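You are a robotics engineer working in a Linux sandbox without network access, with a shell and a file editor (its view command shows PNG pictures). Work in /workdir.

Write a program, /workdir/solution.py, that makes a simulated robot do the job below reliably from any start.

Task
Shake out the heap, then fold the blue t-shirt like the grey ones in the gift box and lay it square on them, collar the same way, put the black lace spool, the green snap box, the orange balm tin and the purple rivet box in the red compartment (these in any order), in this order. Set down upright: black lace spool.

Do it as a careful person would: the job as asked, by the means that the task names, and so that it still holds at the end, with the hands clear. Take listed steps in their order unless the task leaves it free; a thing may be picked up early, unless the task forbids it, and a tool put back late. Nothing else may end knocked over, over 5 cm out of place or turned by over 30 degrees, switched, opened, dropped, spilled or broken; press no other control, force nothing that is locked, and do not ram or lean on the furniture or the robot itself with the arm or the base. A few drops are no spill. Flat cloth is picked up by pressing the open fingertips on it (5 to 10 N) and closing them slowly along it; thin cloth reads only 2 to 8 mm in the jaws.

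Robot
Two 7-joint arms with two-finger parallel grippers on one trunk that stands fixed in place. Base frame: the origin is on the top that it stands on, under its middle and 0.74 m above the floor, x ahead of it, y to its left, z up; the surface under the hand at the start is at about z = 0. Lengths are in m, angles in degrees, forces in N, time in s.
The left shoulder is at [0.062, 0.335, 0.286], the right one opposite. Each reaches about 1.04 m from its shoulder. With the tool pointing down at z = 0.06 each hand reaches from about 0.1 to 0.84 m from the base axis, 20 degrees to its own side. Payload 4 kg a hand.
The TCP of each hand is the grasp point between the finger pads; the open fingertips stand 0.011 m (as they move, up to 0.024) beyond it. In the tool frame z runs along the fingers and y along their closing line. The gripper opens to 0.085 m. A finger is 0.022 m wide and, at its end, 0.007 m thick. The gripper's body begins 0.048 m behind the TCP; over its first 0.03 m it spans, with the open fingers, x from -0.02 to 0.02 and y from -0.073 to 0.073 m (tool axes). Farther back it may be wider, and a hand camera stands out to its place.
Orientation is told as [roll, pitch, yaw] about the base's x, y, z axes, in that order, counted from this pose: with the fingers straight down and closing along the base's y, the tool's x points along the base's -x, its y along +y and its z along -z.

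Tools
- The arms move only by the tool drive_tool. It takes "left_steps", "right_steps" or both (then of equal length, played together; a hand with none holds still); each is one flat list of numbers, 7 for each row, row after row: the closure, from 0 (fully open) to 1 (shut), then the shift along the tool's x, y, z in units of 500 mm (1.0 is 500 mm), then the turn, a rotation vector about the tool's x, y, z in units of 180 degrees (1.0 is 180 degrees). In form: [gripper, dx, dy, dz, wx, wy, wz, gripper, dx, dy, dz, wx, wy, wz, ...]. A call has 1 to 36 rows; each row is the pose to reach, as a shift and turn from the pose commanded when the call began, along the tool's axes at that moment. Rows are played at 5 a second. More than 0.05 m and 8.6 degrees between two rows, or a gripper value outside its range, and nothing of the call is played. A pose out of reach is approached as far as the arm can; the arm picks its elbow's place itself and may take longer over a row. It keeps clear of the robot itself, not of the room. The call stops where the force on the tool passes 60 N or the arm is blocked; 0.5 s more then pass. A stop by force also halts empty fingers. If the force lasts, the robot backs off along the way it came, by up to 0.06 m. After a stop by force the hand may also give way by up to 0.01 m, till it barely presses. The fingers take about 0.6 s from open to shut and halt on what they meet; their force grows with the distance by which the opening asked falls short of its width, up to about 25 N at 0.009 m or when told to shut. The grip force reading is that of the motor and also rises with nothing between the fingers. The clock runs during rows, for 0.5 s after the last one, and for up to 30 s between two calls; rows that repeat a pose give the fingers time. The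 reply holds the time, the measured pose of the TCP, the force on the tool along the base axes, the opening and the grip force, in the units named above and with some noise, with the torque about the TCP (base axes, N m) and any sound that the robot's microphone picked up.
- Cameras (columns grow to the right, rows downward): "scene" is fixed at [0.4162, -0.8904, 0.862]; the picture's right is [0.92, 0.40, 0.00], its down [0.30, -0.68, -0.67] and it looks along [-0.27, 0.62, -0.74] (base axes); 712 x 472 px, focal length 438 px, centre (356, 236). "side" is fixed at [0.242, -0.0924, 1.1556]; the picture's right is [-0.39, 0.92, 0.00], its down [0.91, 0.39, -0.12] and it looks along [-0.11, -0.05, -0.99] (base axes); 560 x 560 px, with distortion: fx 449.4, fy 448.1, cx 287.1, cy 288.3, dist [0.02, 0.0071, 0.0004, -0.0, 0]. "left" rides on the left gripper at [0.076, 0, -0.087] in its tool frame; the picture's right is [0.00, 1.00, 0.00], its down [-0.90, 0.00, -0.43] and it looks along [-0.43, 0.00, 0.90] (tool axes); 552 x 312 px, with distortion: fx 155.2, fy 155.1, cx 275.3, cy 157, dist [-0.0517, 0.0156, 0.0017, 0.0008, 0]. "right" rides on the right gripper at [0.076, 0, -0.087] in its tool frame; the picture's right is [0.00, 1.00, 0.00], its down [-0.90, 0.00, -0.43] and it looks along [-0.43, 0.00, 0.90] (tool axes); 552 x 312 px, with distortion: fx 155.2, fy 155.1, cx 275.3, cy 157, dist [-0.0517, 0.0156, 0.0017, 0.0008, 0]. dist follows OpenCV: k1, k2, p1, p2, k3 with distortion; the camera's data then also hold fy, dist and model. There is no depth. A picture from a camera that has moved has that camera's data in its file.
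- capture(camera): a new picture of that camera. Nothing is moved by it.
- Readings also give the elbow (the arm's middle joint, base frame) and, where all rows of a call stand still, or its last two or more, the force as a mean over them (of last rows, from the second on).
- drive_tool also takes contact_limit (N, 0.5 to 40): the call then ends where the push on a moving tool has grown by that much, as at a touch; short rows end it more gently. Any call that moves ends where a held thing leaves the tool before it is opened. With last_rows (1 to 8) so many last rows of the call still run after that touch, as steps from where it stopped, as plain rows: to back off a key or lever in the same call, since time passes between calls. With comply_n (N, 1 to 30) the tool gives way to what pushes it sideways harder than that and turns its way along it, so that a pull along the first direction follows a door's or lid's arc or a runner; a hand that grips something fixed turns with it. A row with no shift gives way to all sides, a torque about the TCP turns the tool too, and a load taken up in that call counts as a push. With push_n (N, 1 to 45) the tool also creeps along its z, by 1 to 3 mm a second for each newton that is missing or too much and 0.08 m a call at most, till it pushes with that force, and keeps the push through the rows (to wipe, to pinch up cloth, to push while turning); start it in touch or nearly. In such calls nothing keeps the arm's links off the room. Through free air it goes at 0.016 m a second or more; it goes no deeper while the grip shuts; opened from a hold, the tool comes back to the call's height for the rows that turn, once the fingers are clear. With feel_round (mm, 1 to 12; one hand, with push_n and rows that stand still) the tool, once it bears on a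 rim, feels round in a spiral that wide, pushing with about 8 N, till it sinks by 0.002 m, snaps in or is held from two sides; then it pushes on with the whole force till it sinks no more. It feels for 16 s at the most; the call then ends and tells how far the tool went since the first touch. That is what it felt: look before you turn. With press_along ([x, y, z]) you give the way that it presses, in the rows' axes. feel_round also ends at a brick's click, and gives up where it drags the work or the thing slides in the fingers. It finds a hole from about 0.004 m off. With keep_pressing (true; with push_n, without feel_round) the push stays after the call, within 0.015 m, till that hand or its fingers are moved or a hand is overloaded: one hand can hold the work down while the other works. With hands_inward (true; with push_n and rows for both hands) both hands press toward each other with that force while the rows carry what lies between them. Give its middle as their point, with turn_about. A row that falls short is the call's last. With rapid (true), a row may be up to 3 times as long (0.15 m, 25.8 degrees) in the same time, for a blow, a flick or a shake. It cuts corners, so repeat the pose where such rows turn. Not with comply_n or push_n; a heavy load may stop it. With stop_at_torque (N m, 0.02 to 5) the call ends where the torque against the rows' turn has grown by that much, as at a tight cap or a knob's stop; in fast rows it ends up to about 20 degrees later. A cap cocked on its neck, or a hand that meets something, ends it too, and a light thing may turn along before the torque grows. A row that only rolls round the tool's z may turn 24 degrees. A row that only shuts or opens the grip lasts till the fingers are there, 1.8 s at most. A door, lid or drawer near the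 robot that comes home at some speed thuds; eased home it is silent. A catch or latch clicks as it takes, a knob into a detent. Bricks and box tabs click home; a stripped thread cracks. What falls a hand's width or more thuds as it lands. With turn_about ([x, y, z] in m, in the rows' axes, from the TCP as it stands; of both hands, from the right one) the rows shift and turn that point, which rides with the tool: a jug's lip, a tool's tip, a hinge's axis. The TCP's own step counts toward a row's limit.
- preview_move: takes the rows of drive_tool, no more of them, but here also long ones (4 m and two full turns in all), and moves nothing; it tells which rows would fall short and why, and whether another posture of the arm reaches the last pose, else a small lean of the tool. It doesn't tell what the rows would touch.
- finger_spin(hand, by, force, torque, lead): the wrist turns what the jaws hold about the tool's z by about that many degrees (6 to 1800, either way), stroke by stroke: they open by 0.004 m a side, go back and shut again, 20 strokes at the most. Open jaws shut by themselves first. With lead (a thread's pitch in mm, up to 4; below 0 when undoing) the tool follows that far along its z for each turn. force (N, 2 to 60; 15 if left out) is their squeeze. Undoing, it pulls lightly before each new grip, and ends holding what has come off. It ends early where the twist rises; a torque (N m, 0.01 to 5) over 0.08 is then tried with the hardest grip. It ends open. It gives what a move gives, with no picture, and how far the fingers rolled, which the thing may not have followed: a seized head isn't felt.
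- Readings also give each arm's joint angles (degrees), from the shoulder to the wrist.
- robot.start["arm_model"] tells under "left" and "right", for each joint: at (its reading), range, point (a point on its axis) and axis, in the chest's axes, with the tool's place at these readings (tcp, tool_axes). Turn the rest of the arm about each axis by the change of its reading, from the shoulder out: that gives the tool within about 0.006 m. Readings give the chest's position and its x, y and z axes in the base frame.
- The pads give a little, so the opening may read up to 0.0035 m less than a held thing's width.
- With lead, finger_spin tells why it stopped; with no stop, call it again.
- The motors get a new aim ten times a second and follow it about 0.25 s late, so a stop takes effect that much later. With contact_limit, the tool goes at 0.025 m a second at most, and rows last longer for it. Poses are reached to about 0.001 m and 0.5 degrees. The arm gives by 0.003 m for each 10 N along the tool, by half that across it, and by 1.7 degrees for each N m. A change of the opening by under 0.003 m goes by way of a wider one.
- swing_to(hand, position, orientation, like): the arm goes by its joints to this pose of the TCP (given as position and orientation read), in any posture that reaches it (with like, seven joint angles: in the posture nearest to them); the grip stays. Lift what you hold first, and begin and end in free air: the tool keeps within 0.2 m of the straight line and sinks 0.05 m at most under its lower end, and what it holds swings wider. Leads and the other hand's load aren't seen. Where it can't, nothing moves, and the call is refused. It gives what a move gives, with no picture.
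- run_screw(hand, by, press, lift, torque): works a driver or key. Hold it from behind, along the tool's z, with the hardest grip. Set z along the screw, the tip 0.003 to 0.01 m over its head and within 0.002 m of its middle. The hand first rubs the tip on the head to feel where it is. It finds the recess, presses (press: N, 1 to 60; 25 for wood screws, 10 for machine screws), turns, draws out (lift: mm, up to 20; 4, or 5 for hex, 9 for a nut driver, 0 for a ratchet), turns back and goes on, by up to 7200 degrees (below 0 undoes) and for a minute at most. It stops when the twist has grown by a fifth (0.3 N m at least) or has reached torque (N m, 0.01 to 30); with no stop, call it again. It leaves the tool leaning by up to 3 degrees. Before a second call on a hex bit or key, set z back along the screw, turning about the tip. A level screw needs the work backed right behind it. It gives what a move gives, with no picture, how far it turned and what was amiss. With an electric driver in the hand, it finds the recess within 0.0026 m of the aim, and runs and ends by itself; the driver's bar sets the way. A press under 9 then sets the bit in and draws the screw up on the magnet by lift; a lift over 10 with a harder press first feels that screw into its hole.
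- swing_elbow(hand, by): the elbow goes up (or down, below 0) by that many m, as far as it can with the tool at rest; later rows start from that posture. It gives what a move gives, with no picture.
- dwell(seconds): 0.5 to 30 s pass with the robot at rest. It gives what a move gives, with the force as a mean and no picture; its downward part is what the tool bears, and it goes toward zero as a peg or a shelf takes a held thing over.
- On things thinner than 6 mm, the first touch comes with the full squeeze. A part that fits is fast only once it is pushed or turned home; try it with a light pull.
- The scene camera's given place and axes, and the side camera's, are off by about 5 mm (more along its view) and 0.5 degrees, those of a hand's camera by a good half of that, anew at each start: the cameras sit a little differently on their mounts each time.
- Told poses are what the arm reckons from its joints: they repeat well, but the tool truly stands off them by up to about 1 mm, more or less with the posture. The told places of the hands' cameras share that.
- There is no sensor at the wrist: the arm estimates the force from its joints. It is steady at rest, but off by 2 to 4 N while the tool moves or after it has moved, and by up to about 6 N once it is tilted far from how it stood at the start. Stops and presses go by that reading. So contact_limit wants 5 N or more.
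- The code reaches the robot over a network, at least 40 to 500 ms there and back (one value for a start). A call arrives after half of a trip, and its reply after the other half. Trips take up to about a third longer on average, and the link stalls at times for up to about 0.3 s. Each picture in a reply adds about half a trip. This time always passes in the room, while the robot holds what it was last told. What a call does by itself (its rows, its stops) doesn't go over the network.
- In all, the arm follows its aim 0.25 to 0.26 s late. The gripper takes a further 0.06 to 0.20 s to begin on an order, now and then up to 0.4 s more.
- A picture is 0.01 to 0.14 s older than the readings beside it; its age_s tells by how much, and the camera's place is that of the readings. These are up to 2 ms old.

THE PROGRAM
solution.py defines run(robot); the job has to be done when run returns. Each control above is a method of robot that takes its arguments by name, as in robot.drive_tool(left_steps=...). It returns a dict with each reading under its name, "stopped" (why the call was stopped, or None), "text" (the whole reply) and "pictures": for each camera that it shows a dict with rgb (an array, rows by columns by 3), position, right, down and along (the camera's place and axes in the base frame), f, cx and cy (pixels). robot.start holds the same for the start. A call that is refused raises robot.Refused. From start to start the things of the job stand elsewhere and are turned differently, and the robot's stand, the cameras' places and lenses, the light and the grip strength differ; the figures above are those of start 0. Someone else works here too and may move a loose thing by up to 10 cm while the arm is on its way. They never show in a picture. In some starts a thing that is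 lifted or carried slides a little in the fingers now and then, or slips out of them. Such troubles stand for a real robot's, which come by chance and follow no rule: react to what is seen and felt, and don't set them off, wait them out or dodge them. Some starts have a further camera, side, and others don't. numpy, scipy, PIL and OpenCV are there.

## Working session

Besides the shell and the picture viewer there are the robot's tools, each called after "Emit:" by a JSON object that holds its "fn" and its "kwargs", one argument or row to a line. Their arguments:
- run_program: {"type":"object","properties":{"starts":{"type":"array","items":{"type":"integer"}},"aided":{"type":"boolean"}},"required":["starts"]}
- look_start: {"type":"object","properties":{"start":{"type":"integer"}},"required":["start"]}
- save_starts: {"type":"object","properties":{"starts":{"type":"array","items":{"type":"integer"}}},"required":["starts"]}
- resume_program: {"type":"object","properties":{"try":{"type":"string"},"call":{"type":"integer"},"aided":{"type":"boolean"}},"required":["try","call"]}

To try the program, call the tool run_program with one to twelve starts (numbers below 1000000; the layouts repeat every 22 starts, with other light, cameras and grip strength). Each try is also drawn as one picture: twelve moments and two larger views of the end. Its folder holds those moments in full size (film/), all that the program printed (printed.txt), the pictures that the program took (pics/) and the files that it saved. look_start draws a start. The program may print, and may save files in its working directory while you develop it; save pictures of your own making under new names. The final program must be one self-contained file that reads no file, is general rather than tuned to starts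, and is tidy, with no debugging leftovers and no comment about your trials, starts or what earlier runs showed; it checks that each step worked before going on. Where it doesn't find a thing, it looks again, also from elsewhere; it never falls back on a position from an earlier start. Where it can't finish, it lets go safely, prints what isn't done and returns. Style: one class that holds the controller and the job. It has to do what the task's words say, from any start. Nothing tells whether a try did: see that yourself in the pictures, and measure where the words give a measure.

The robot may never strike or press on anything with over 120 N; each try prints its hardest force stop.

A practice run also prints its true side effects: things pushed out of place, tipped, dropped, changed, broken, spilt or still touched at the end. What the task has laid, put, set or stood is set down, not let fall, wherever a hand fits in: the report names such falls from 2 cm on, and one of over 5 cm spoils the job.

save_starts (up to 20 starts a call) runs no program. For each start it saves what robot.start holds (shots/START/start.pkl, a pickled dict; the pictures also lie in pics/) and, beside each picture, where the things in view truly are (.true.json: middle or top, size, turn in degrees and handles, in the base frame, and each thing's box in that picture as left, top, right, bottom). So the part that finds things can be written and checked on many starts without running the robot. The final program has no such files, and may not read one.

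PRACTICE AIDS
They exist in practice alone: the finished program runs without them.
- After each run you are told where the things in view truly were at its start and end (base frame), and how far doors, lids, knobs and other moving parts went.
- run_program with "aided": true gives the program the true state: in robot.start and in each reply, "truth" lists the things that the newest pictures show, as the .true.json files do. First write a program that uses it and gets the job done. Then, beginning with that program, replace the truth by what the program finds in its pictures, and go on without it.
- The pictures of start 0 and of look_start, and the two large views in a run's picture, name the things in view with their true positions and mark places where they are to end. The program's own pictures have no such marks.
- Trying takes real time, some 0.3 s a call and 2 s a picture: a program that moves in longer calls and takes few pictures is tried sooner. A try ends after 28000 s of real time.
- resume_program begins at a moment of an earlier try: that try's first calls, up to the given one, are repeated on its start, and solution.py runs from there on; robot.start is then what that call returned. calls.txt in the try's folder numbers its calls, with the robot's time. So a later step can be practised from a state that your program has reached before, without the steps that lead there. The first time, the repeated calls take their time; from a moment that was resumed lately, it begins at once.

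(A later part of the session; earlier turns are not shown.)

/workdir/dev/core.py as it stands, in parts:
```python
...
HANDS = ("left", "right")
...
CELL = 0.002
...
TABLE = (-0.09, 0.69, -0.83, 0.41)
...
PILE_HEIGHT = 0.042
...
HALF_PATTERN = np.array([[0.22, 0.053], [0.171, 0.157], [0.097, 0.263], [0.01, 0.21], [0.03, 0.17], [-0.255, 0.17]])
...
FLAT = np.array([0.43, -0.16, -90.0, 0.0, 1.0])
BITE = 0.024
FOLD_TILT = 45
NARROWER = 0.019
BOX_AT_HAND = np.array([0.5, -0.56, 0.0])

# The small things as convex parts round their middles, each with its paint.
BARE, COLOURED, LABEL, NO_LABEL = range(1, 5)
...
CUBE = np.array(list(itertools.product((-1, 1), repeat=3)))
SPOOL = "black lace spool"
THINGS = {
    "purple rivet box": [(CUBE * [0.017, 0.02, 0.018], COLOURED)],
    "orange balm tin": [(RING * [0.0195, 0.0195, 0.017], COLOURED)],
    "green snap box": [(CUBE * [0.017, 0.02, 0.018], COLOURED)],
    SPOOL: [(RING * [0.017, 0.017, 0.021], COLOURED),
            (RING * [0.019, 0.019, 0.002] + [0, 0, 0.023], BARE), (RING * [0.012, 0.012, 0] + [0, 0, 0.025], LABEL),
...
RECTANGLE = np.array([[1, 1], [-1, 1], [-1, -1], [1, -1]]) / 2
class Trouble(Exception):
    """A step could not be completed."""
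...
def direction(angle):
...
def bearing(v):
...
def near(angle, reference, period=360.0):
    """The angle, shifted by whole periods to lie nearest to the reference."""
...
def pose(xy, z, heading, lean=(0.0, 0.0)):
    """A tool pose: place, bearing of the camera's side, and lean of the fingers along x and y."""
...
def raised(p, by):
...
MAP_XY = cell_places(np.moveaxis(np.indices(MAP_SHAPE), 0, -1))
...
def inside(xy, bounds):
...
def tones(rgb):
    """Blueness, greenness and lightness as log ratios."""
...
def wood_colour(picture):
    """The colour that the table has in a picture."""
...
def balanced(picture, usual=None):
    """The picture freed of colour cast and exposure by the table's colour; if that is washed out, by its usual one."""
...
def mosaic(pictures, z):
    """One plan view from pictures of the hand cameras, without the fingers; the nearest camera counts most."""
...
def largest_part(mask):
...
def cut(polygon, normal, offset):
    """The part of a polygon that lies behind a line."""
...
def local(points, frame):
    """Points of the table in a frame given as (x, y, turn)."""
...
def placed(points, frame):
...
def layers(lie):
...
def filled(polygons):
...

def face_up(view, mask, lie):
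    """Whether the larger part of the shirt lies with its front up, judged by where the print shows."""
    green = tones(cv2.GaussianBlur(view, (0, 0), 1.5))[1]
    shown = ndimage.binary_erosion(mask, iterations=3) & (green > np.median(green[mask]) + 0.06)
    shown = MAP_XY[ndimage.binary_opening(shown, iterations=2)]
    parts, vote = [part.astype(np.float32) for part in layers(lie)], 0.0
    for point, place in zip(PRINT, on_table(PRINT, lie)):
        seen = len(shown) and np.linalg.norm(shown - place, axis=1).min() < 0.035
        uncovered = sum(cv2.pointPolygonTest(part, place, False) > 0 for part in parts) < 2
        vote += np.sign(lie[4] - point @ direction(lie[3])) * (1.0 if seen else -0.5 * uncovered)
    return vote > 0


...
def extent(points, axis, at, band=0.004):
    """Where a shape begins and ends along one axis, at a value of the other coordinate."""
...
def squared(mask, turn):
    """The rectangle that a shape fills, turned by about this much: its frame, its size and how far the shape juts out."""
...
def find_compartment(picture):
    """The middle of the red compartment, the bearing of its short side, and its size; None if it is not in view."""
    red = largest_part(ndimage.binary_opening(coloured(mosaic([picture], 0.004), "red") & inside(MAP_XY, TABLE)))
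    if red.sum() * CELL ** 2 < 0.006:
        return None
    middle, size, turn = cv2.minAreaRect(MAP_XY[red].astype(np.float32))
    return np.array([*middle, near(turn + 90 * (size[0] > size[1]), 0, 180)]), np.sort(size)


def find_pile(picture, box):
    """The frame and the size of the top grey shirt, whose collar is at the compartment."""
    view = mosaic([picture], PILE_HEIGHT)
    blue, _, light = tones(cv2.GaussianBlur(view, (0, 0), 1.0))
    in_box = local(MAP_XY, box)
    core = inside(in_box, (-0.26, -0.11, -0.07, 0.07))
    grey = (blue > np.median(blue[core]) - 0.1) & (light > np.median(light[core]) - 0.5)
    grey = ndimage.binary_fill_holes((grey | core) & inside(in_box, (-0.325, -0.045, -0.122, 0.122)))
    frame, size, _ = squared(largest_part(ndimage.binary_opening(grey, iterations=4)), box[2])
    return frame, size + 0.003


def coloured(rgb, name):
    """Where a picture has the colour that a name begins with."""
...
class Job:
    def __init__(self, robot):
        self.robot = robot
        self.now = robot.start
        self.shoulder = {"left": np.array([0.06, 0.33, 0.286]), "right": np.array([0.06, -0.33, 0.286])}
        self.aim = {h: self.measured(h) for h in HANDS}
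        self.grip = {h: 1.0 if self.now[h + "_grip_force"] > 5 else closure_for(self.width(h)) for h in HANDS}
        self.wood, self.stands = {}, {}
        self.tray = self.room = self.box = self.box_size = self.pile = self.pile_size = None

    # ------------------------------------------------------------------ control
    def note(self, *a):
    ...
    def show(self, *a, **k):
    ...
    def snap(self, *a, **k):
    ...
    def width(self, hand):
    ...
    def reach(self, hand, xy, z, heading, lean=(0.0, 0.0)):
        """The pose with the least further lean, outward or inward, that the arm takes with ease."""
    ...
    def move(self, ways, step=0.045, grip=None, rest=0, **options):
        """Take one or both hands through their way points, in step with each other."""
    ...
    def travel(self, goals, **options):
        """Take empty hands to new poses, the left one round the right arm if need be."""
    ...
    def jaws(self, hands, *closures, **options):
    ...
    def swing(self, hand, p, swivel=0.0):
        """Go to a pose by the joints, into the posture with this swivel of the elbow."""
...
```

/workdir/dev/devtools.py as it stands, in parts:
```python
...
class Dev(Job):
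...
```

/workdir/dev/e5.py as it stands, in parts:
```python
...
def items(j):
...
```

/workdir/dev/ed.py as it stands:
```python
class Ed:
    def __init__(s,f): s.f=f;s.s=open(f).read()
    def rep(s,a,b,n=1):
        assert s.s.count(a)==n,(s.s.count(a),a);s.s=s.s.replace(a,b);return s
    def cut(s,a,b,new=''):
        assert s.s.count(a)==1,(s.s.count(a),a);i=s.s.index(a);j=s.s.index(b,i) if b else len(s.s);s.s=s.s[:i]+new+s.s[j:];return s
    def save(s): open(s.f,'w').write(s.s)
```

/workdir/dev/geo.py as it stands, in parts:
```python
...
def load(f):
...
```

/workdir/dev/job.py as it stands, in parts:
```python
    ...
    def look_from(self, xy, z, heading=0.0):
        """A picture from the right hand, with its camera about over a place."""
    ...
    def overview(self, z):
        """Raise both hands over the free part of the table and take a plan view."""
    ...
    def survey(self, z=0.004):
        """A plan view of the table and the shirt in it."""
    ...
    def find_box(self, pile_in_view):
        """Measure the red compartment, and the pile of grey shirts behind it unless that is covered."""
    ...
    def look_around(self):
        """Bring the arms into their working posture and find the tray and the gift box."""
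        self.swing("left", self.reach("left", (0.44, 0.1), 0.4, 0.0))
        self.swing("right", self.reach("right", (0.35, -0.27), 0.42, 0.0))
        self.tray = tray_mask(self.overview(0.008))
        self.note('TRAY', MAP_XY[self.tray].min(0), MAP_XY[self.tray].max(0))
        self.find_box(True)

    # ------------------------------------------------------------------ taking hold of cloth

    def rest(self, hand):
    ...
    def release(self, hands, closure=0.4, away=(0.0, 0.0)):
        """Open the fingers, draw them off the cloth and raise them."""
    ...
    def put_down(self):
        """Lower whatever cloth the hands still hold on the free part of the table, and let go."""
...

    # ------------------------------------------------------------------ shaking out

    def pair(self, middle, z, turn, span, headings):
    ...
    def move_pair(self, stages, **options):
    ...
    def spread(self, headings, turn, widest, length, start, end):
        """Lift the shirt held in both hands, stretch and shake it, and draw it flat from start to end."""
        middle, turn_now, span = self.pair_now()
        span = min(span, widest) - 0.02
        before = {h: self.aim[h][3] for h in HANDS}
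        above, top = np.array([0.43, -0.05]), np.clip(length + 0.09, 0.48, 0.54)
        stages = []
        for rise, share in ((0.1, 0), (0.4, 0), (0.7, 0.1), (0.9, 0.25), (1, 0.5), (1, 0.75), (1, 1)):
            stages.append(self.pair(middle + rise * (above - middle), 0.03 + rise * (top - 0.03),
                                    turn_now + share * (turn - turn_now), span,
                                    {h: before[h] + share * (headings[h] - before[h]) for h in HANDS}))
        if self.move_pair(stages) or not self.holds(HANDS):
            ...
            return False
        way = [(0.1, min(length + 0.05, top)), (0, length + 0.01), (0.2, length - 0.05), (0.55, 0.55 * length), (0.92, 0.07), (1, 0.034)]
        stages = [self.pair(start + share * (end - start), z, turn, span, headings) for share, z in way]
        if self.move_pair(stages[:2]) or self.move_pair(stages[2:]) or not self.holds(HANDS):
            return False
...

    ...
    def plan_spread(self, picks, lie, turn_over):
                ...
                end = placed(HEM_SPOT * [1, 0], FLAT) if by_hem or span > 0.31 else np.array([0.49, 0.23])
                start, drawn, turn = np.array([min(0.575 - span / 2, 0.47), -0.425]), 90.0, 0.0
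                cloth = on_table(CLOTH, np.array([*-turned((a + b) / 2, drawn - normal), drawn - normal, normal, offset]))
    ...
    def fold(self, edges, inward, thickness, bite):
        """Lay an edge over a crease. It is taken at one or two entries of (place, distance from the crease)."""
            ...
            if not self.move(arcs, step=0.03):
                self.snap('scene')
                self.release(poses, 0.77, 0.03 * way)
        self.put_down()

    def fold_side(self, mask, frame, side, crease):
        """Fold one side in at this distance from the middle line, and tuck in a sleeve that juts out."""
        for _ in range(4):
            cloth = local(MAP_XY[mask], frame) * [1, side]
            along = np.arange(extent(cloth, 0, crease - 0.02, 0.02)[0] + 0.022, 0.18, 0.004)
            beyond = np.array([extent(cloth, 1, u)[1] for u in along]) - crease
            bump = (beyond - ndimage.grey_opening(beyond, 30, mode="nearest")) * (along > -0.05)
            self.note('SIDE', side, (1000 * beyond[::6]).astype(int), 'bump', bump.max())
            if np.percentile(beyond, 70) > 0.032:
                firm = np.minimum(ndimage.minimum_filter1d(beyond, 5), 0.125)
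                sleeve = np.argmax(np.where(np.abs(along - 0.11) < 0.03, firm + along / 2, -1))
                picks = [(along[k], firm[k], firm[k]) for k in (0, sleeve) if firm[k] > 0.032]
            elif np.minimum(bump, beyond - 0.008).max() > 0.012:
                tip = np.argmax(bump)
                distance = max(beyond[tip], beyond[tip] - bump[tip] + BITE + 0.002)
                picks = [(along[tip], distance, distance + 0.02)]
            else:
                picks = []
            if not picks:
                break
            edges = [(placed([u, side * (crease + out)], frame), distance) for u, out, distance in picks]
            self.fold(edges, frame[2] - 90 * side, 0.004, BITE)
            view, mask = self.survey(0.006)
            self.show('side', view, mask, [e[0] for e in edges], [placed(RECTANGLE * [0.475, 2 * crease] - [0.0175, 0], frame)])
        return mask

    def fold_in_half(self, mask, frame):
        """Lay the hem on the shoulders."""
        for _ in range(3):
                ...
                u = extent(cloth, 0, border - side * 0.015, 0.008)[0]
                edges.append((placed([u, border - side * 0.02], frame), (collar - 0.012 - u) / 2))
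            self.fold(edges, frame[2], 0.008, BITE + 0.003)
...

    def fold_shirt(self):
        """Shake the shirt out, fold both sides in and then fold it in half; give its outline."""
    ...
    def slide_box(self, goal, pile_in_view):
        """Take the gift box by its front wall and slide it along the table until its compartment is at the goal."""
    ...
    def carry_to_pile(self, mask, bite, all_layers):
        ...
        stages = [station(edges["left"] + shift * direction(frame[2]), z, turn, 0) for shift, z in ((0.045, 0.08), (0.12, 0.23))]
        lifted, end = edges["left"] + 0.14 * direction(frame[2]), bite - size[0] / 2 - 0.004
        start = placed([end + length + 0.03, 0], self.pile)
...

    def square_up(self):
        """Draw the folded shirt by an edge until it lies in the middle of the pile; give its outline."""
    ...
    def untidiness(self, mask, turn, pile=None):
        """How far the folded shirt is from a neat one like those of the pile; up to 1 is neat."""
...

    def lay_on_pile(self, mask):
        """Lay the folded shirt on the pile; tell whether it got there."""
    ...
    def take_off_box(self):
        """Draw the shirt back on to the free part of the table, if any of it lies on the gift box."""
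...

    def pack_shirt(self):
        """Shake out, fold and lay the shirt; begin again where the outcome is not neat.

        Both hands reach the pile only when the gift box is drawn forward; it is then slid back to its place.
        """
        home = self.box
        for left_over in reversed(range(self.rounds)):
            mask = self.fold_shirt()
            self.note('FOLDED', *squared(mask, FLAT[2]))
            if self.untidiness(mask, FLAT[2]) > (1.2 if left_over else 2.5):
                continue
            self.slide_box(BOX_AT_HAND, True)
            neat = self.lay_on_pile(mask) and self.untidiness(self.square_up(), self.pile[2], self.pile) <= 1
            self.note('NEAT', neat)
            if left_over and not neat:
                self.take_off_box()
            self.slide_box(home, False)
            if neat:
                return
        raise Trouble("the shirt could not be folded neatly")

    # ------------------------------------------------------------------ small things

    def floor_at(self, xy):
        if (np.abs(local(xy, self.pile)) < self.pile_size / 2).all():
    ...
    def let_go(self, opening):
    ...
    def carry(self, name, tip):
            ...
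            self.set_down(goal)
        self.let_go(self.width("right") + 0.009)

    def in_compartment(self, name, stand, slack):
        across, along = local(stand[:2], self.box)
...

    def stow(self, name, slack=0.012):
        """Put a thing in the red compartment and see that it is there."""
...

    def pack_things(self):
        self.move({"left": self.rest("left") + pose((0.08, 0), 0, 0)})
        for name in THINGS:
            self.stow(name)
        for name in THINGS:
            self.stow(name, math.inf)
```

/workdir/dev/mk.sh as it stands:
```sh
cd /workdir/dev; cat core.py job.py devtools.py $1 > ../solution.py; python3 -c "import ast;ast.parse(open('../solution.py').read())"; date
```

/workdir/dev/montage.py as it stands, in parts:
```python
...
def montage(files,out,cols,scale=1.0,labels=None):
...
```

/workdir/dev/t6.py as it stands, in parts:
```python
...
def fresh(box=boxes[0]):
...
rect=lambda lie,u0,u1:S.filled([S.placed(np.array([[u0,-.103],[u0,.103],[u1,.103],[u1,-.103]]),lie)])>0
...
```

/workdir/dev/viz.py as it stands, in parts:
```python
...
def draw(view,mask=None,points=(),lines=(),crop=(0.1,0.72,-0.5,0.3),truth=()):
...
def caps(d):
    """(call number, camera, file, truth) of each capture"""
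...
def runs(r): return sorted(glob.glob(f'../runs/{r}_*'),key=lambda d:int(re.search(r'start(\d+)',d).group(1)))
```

```bash
cd /workdir/dev; cat > t35.py <<'E'
import sys
from viz import *
from scipy import ndimage
ims=[]
for d in runs(sys.argv[1]):
    log=open(d+'/log.txt').read();c=caps(d);cs={x[0]:x for x in c};fs=sorted(glob.glob(d+'/v*pile.jpg'))
    if not fs: continue
    w=C.wood_colour(load([x for x in c if x[1]=='right'][0][2]));x=cs[int(fs[0].split('/v')[-1][:3])]
    p=C.balanced({**load(x[2]),'opening':0.085},w);view=C.mosaic([p],0.06)
    m=ndimage.binary_fill_holes(C.largest_part(ndimage.binary_opening(C.coloured(view,'blue'))));fr,size,jut=C.squared(m,0)
    green=C.tones(cv2.GaussianBlur(view,(0,0),1.5))[1]
    pr=C.largest_part(ndimage.binary_closing(ndimage.binary_erosion(m,iterations=3)&(green>np.median(green[m])+0.04),iterations=4))
    mid,sz,t=cv2.minAreaRect(C.MAP_XY[pr].astype(np.float32));t=C.near(t,fr[2],90)
    print(d[-2:],size.round(3),round(jut,3),np.sort(sz).round(3),round(t-fr[2]),(1000*C.local(mid,fr)).round(),'est',(1000*C.local(mid+0.1*C.direction(t),fr)).round(),'true',(1000*C.local(x[3][4,:2],fr)).round())
    ims.append(draw(view,pr,crop=(0.17,0.48,-0.7,-0.42)))
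montage(ims,'m1.png',6,0.7)
E
python3 t35.py 009
```

```text
23 [0.234 0.187] 0.005 [0.053 0.144] 0 [15. -1.] est [115.  -1.] true [116.  -5.]
24 [0.242 0.171] 0.007 [0.053 0.143] -7 [12. -5.] est [111. -17.] true [118. -12.]
25 [0.237 0.19 ] 0.008 [0.052 0.14 ] 0 [9. 3.] est [109.   3.] true [122.  -0.]
26 [0.239 0.228] 0.01 [0.053 0.141] -4 [ 19. -15.] est [119. -22.] true [115. -28.]
27 [0.23  0.193] 0.008 [0.053 0.141] -2 [ 10. -10.] est [110. -13.] true [112. -12.]
28 [0.234 0.18 ] 0.007 [0.051 0.14 ] 3 [ 7. -2.] est [107.   3.] true [119.   3.]
29 [0.238 0.192] 0.007 [0.053 0.143] 2 [14.  8.] est [114.  11.] true [120.   8.]
30 [0.231 0.21 ] 0.01 [0.049 0.138] -8 [ 7. -3.] est [106. -16.] true [112.  -9.]
31 [0.242 0.206] 0.009 [0.055 0.147] -7 [ 9. -0.] est [108. -13.] true [120. -25.]
32 [0.246 0.209] 0.011 [0.051 0.138] 6 [13. 16.] est [113.  26.] true [123.  16.]
33 [0.233 0.186] 0.009 [0.052 0.137] 1 [ 0. -0.] est [100.   1.] true [112.  -5.]
```

```bash
cd /workdir/dev; cat > p5.py <<'E'
from ed import Ed
e=Ed('core.py')
e.rep("NARROWER = 0.019\n","NARROWER = 0.01\nSHOULDER = np.array([0.14, 0.152])\nSLEEVE_TIP = HALF_PATTERN[2]\n")
e.rep('''def face_up(view, mask, lie):
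    """Whether the larger part of the shirt lies with its front up, judged by where the print shows."""
    green = tones(cv2.GaussianBlur(view, (0, 0), 1.5))[1]
    shown = ndimage.binary_erosion(mask, iterations=3) & (green > np.median(green[mask]) + 0.06)
    shown = MAP_XY[ndimage.binary_opening(shown, iterations=2)]
''','''def print_mask(view, mask, contrast):
    """Where the shirt is greener than its cloth."""
    green = tones(cv2.GaussianBlur(view, (0, 0), 1.5))[1]
    return ndimage.binary_erosion(mask, iterations=3) & (green > np.median(green[mask]) + contrast)


def collar_offset(view, mask, frame):
    """How far the collar of the folded shirt is from its middle line, judged by the print below it."""
    shown = MAP_XY[largest_part(ndimage.binary_closing(print_mask(view, mask, 0.04), iterations=4))]
    if len(shown) * CELL ** 2 < 0.003:
        return math.inf
    middle, _, turn = cv2.minAreaRect(shown.astype(np.float32))
    return abs(local(middle + 0.07 * direction(near(turn, frame[2], 90)), frame)[1])


def face_up(view, mask, lie):
    """Whether the larger part of the shirt lies with its front up, judged by where the print shows."""
    shown = MAP_XY[ndimage.binary_opening(print_mask(view, mask, 0.06), iterations=2)]
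''')
e.rep("    return frame, size + 0.003\n","    return frame, 1.05 * size\n")
e.rep('''whose collar is at the compartment."""''','''whose collar is at the compartment; its rim lies in shadow."""''')
e.rep('''    red = largest_part(ndimage.binary_opening(coloured(mosaic([picture], 0.004), "red") & inside(MAP_XY, TABLE)))
    if red.sum() * CELL ** 2 < 0.006:
''','''    red = ndimage.binary_opening(coloured(mosaic([picture], 0.004), "red") & inside(MAP_XY, TABLE))
    red &= largest_part(ndimage.binary_dilation(red, iterations=14))
    if red.sum() * CELL ** 2 < 0.002:
''')
e.save()
e=Ed('job.py')
e.rep("way = [(0.1, min(length + 0.05, top)), (0, length + 0.01), (0.2, length - 0.05),","way = [(0.3, top), (0, length + 0.025), (0.2, length - 0.05),")
e.rep("if self.move_pair(stages[:2]) or self.move_pair(stages[2:])","if self.move_pair(stages[:1]) or self.move_pair(stages[1:])")
e.rep("0.47), -0.425]), 90.0, 0.0","0.47), -0.435]), 90.0, 0.0")
e.cut("    def fold_side(","    def fold_in_half(",'''    def fold_side(self, mask, frame, side, crease):
        """Fold one side in by hem and shoulder, this far from the middle line; then lay its sleeve across the back."""
        for _ in range(4):
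            cloth = local(MAP_XY[mask], frame) * [1, side]
            along = np.arange(extent(cloth, 0, crease - 0.02, 0.02)[0] + 0.022, 0.2, 0.004)
            beyond = np.array([extent(cloth, 1, u)[1] for u in along]) - crease
            body = np.percentile(beyond[along < 0], 70)
            self.note('SIDE', side, (1000 * beyond[::6]).astype(int))
            tip = np.argmax(ndimage.uniform_filter1d(beyond, 5) - (along < -0.02))
            if body > 0.032:
                hem, shoulder = beyond[:3].min(), min(SHOULDER[1] - crease, np.interp(SHOULDER[0], along, beyond))
                picks, way = [(u, out, out) for u, out in ((along[0], hem), (SHOULDER[0], shoulder)) if out > 0.032], (0, -1)
            elif beyond[tip] > max(body, 0) + 0.014:
                out = max(beyond[tip], body + BITE + 0.004)
                distance = min(out + SHOULDER[1] - 0.008 - crease, (out + SLEEVE_TIP[1] - 0.012 - crease) / 2)
                picks, way = [(along[tip], out, distance)], ((SLEEVE_TIP[0] - along[tip]) / 2, -2 * distance)
            else:
                picks = []
            if not picks:
                break
            edges = [(placed([u, side * (crease + out)], frame), distance) for u, out, distance in picks]
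            self.fold(edges, frame[2] + side * bearing(way), 0.004, BITE)
            view, mask = self.survey(0.006)
            self.show('side', view, mask, [e[0] for e in edges], [placed(RECTANGLE * [0.475, 2 * crease] - [0.0175, 0], frame)])
            self.snap('scene')
        return mask

''')
e.rep("""                self.snap('scene')
                self.release(poses, 0.77""","""                self.release(poses, 0.77""")
e.rep("(collar - 0.012 - u) / 2","(collar - 0.005 - u) / 2")
e.rep("bite - size[0] / 2 - 0.004","bite - size[0] / 2 - 0.013")
e.cut("    def square_up(","    def lay_on_pile(",'''    def untidiness(self, mask, turn):
        """How far the outline of the folded shirt is from that of the grey ones; up to 1 is neat."""
        _, size, jut = squared(mask, turn)
        return max(*np.abs(size - self.pile_size) / 0.024, jut / 0.015)

    def judge_pile(self):
        """How far the shirt on the pile is from neat and square on it; up to 1 is neat."""
        view = mosaic([self.look_from(placed([0.04, 0], self.pile), 0.3)], PILE_HEIGHT + 0.018)
        mask = ndimage.binary_fill_holes(largest_part(ndimage.binary_opening(coloured(view, "blue"))))
        if not mask.any():
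            return math.inf
        frame, size, jut = squared(mask, self.pile[2])
        edges_off = np.abs(local(placed(RECTANGLE * size, frame), self.pile) - RECTANGLE * self.pile_size).max()
        self.show('pile', view, mask, [], [placed(RECTANGLE * self.pile_size, self.pile)])
        self.snap('scene')
        self.note('PILE', local(frame[:2], self.pile), frame[2] - self.pile[2], size, jut, 'edges', edges_off, 'collar', collar_offset(view, mask, frame))
        return max(self.untidiness(mask, self.pile[2]), edges_off / 0.024, collar_offset(view, mask, frame) / 0.024)

''')
e.cut("    def pack_shirt(","    # ------------------------------------------------------------------ small things",'''    def pack_shirt(self):
        """Shake out, fold and lay the shirt; begin again where the outcome is not neat. Give how neat it is.

        Both hands reach the pile only when the gift box is drawn forward; it is then slid back to its place.
        """
        for limit in self.limits:
            fault = math.inf
            with self.carefully():
                mask = self.fold_shirt()
                self.note('FOLDED', *squared(mask, FLAT[2]), self.untidiness(mask, FLAT[2]))
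                if self.untidiness(mask, FLAT[2]) > limit + 0.3:
                    continue
                self.slide_box(BOX_AT_HAND, True)
                if self.lay_on_pile(mask):
                    fault = self.judge_pile()
            self.note('NEAT', fault)
            if fault > limit:
                self.take_off_box()
            self.slide_box(self.home, False)
            if fault <= limit:
                return fault
        raise Trouble("the shirt could not be folded neatly")

''')
e.rep('''    # ------------------------------------------------------------------ shaking out
''','''    @contextlib.contextmanager
    def carefully(self):
        """Try something with the cloth; whatever comes of it, the hands end empty."""
        try:
            yield
        except (Trouble, self.robot.Refused) as reason:
            self.note('TROUBLE', reason)
            print(f"Beginning again, since {reason}.")
        self.put_down()

    # ------------------------------------------------------------------ shaking out
''')
e.rep('''        self.find_box(True)

''','''        self.find_box(True)
        self.home = self.box

''')
e.rep('''        self.let_go(self.width("right") + 0.009)
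''','''        self.let_go(self.width("right") + 0.009)
        self.find_box(False)
''')
e.save()
Ed('core.py').rep("self.box = self.box_size","self.home = self.box = self.box_size").save()
E
python3 p5.py; cat > t36.py <<'E'
import sys
from viz import *
for d in runs(sys.argv[1]):
    log=open(d+'/log.txt').read();c=caps(d)
    if 'TRUTH' not in log: continue
    w=C.wood_colour(load([x for x in c if x[1]=='right'][0][2]))
    T=eval([l for l in log.split('\n') if l.startswith('TRUTH')][-1][6:]);r=[t for t in T if 'red' in t['name']][0];rb=np.array([*r.get('centre',r.get('top'))[:2],r['yaw']+90])
    print(d[-2:],end=' ')
    for x in c[-4:-2]:
        b=C.find_compartment(C.balanced({**load(x[2]),'opening':0.085},w));print(b and ((b[0]-rb).round(3).tolist(),b[1].round(3).tolist()),end=' ')
    print()
E
python3 t36.py 009
```

```text
23 ([-0.007, 0.005, 0.516], [0.068, 0.246]) ([-0.005, 0.006, 0.0], [0.062, 0.248]) 
24 ([-0.002, -0.001, 0.121], [0.062, 0.244]) ([-0.001, -0.0, -0.004], [0.061, 0.244]) 
25 ([-0.007, 0.0, 0.348], [0.063, 0.243]) ([-0.006, 0.0, 0.424], [0.062, 0.243]) 
26 ([-0.006, 0.001, -0.089], [0.062, 0.247]) ([-0.005, 0.002, 0.122], [0.062, 0.247]) 
27 ([-0.004, 0.003, -0.399], [0.059, 0.243]) ([-0.003, 0.004, -0.351], [0.061, 0.243]) 
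28 ([-0.005, 0.001, -0.173], [0.058, 0.244]) ([-0.005, 0.001, -0.393], [0.059, 0.244]) 
29 ([-0.003, 0.002, -0.462], [0.061, 0.242]) ([-0.002, 0.002, -0.462], [0.058, 0.243]) 
30 ([-0.003, -0.001, -0.582], [0.06, 0.246]) ([-0.003, -0.001, -0.582], [0.061, 0.247]) 
31 None ([-0.005, 0.001, -0.046], [0.063, 0.25]) 
32 ([-0.005, 0.002, 0.036], [0.059, 0.243]) ([-0.004, 0.002, 0.444], [0.057, 0.242]) 
33 ([-0.002, 0.002, -0.431], [0.064, 0.248]) ([-0.004, 0.002, -0.452], [0.061, 0.247]) 
```

```bash
cd /workdir/dev; cat > p6.py <<'E'
from ed import Ed
e=Ed('job.py')
e.cut("    def pack_things(",None,'''    def pack_things(self):
        """Put all things in the compartment, then see that each still stands there."""
        self.move({"left": self.rest("left") + pose((0.08, 0), 0, 0)})
        for slack, name in itertools.product((0.012, math.inf), THINGS):
            self.done[name] = False
            with self.carefully():
                self.stow(name, slack)
                self.done[name] = True

    # ------------------------------------------------------------------ the whole job

    def work(self):
        with self.carefully():
            self.look_around()
            self.done[SHIRT] = self.pack_shirt() <= 1
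            self.pack_things()
        with self.carefully():
            self.travel({h: self.rest(h) for h in HANDS}, grip=0.0)
        for name, done in self.done.items():
            if not done:
                print(f"Not done: the {name} is not packed as asked.")
''')
e.rep("def stow(self, name, slack=0.012):","def stow(self, name, slack):")
e.cut("    @contextlib.contextmanager","    # ------------------------------------------------------------------ shaking out",'''    @contextlib.contextmanager
    def carefully(self):
        """Try a step; if it fails, say why and set down whatever is held."""
        try:
            yield
        except (Trouble, self.robot.Refused) as reason:
            self.note('TROUBLE', reason)
            print(f"A step failed: {reason}")
            if self.grip["right"] == 1 and self.width("right") > 0.025:
                self.move({"right": raised(self.aim["right"], -self.aim["right"][2])}, contact_limit=8)
            self.put_down()

''')
e.save()
e=Ed('core.py')
e.rep('SPOOL = "black lace spool"','SHIRT, SPOOL = "blue t-shirt", "black lace spool"')
e.rep("        self.wood, self.stands = {}, {}\n","        self.wood, self.stands = {}, {}\n        self.done = dict.fromkeys([SHIRT, *THINGS], False)\n")
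e.save()
E
python3 p6.py; cat > e8.py <<'E'

def run(robot):
    import traceback
    global BITE,NARROWER
    j=Dev(robot); j.attempts=10; j.limits=(0.9,3.0)
    k=int(abs(robot.start['left_position'][0]*1e4)+0.5)
    SHOULDER[1]=(0.145,0.16)[k%2]
    j.note('VARIANT',SHOULDER)
    try: j.work()
    except Exception: j.note('ERROR',traceback.format_exc())
    j.look_from(j.box[:2]-(0.08,0),0.25); j.note('TRUTH',j.now.get('truth'))
E
sh mk.sh e8.py; cat > t37.py <<'E'
import sys;sys.argv=['x','']
exec(open('t6.py').read())
for d in ([0,0,0],[0.025,-0.02,5],[-0.015,-0.02,-4]):
  lie=S.FLAT+[*d,0,0];print(lie)
  for s in (1,-1):
    j=fresh();sl=S.filled([S.placed(np.array([[.17,.05],[.097,.155],[.01,.1],[.03,.05]])*[1,s],lie)])>0
    Q=[rect(lie,-0.255,0.22)|sl,rect(lie,-0.255,0.22)]
    def sv(z): j.picture=lambda h:None;S.mosaic=lambda *a:None;j.overview(0);return None,Q.pop(0)
    j.survey=sv;orl=j.release
    def rl(h,*a): print('   rel',{k:j.aim[k].round(2).tolist() for k in h});orl(h,*a)
    j.release=rl;j.note=lambda *a:None;j.fold_side(S.filled(S.layers(lie))>0,lie,s,0.094)
for hl,hr in ((0,0),(-180,0),(0,-180)):
    j=fresh();j.swing('left',j.reach('left',(0.58,0.08),0.02,hl*0.8));j.swing('right',j.reach('right',(0.28,0.08),0.02,hr*0.5));j.jaws(S.HANDS,1.0)
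    o=f.drive_tool
    def dt(**a): print(len(a['left_steps'])//7,end=' ');return o(**a)
    f.drive_tool=dt;print(j.spread({'left':hl,'right':hr},0.,0.304,0.457,np.array([0.423,-0.435]),np.array([0.43,0.077])));f.drive_tool=o
E
timeout 500 python3 t37.py 2>&1 | cut -c1-200
```

```text
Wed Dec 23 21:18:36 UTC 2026
[  0.43  -0.16 -90.     0.     1.  ]
  pinch {'left': [0.59, 0.07, 0.02, -90.0, 0.0, 0.0], 'right': [0.57, -0.3, 0.02, 90.0, 0.0, 0.0]}
   rel {'left': [0.46, 0.07, 0.04, -90.0, 45.0, 0.0], 'right': [0.48, -0.3, 0.04, 90.0, 25.0, 0.0]}
  pinch {'right': [0.58, -0.25, 0.02, 90.92, 0.0, 0.0]}
   rel {'right': [0.39, -0.25, 0.04, 90.92, 10.0, 0.16]}
  pinch {'left': [0.27, 0.07, 0.02, -90.0, 0.0, 0.0], 'right': [0.29, -0.3, 0.03, 90.0, 0.0, -25.0]}
   rel {'left': [0.4, 0.07, 0.04, -90.0, -40.0, 0.0], 'right': [0.39, -0.3, 0.04, 90.0, -45.0, 0.0]}
  pinch {'right': [0.29, -0.25, 0.02, 89.07, -0.24, -15.0]}
   rel {'right': [0.48, -0.25, 0.04, 89.07, -25.0, 0.41]}
[  0.455  -0.18  -85.      0.      1.   ]
  pinch {'left': [0.6, 0.07, 0.02, -85.0, 0.0, 0.0], 'right': [0.61, -0.31, 0.02, -85.0, 0.0, 0.0]}
   rel {'left': [0.46, 0.05, 0.04, -85.0, 44.83, 3.92], 'right': [0.52, -0.32, 0.04, -85.0, 29.89, 2.61]}
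  pinch {'right': [0.61, -0.26, 0.02, 94.99, 0.0, 0.0]}
   rel {'right': [0.42, -0.28, 0.04, 94.99, 9.96, 0.87]}
  pinch {'left': [0.27, 0.04, 0.02, -85.0, 0.0, 0.0], 'right': [0.32, -0.33, 0.02, -85.0, -0.87, 9.96]}
   rel {'left': [0.41, 0.05, 0.04, -85.0, -39.85, -3.49], 'right': [0.42, -0.32, 0.04, -85.0, -34.87, -3.05]}
  pinch {'right': [0.32, -0.29, 0.02, 94.48, 0.78, -9.97]}
   rel {'right': [0.51, -0.27, 0.04, 94.48, -14.95, -1.17]}
[  0.415  -0.18  -94.      0.      1.   ]
  pinch {'left': [0.59, 0.04, 0.02, -94.0, 0.0, 0.0], 'right': [0.55, -0.33, 0.02, 86.0, 0.0, 0.0]}
   rel {'left': [0.46, 0.05, 0.04, -94.0, 44.89, -3.14], 'right': [0.46, -0.32, 0.04, 86.0, 19.95, -1.4]}
  pinch {'right': [0.55, -0.29, 0.02, 85.96, 0.0, 0.0]}
   rel {'right': [0.37, -0.27, 0.04, 85.96, 4.99, -0.35]}
  pinch {'left': [0.27, 0.06, 0.02, -94.0, 0.0, 0.0], 'right': [0.26, -0.31, 0.02, 86.0, -2.09, -29.93]}
   rel {'left': [0.4, 0.06, 0.04, -94.0, -39.9, 2.79], 'right': [0.36, -0.32, 0.04, 86.0, -44.89, 3.14]}
  pinch {'right': [0.26, -0.27, 0.02, 85.54, -1.56, -19.94]}
   rel {'right': [0.46, -0.28, 0.04, 85.54, -24.92, 1.94]}
17 1    span 0.31199999999999994 0.304 False
1 8 6 21 7 True
19 1    span 0.31199999999999994 0.304 False
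2 8 6 21 7 True
17 1    span 0.31199999999999994 0.304 False
1 8 6 22 7 True
```

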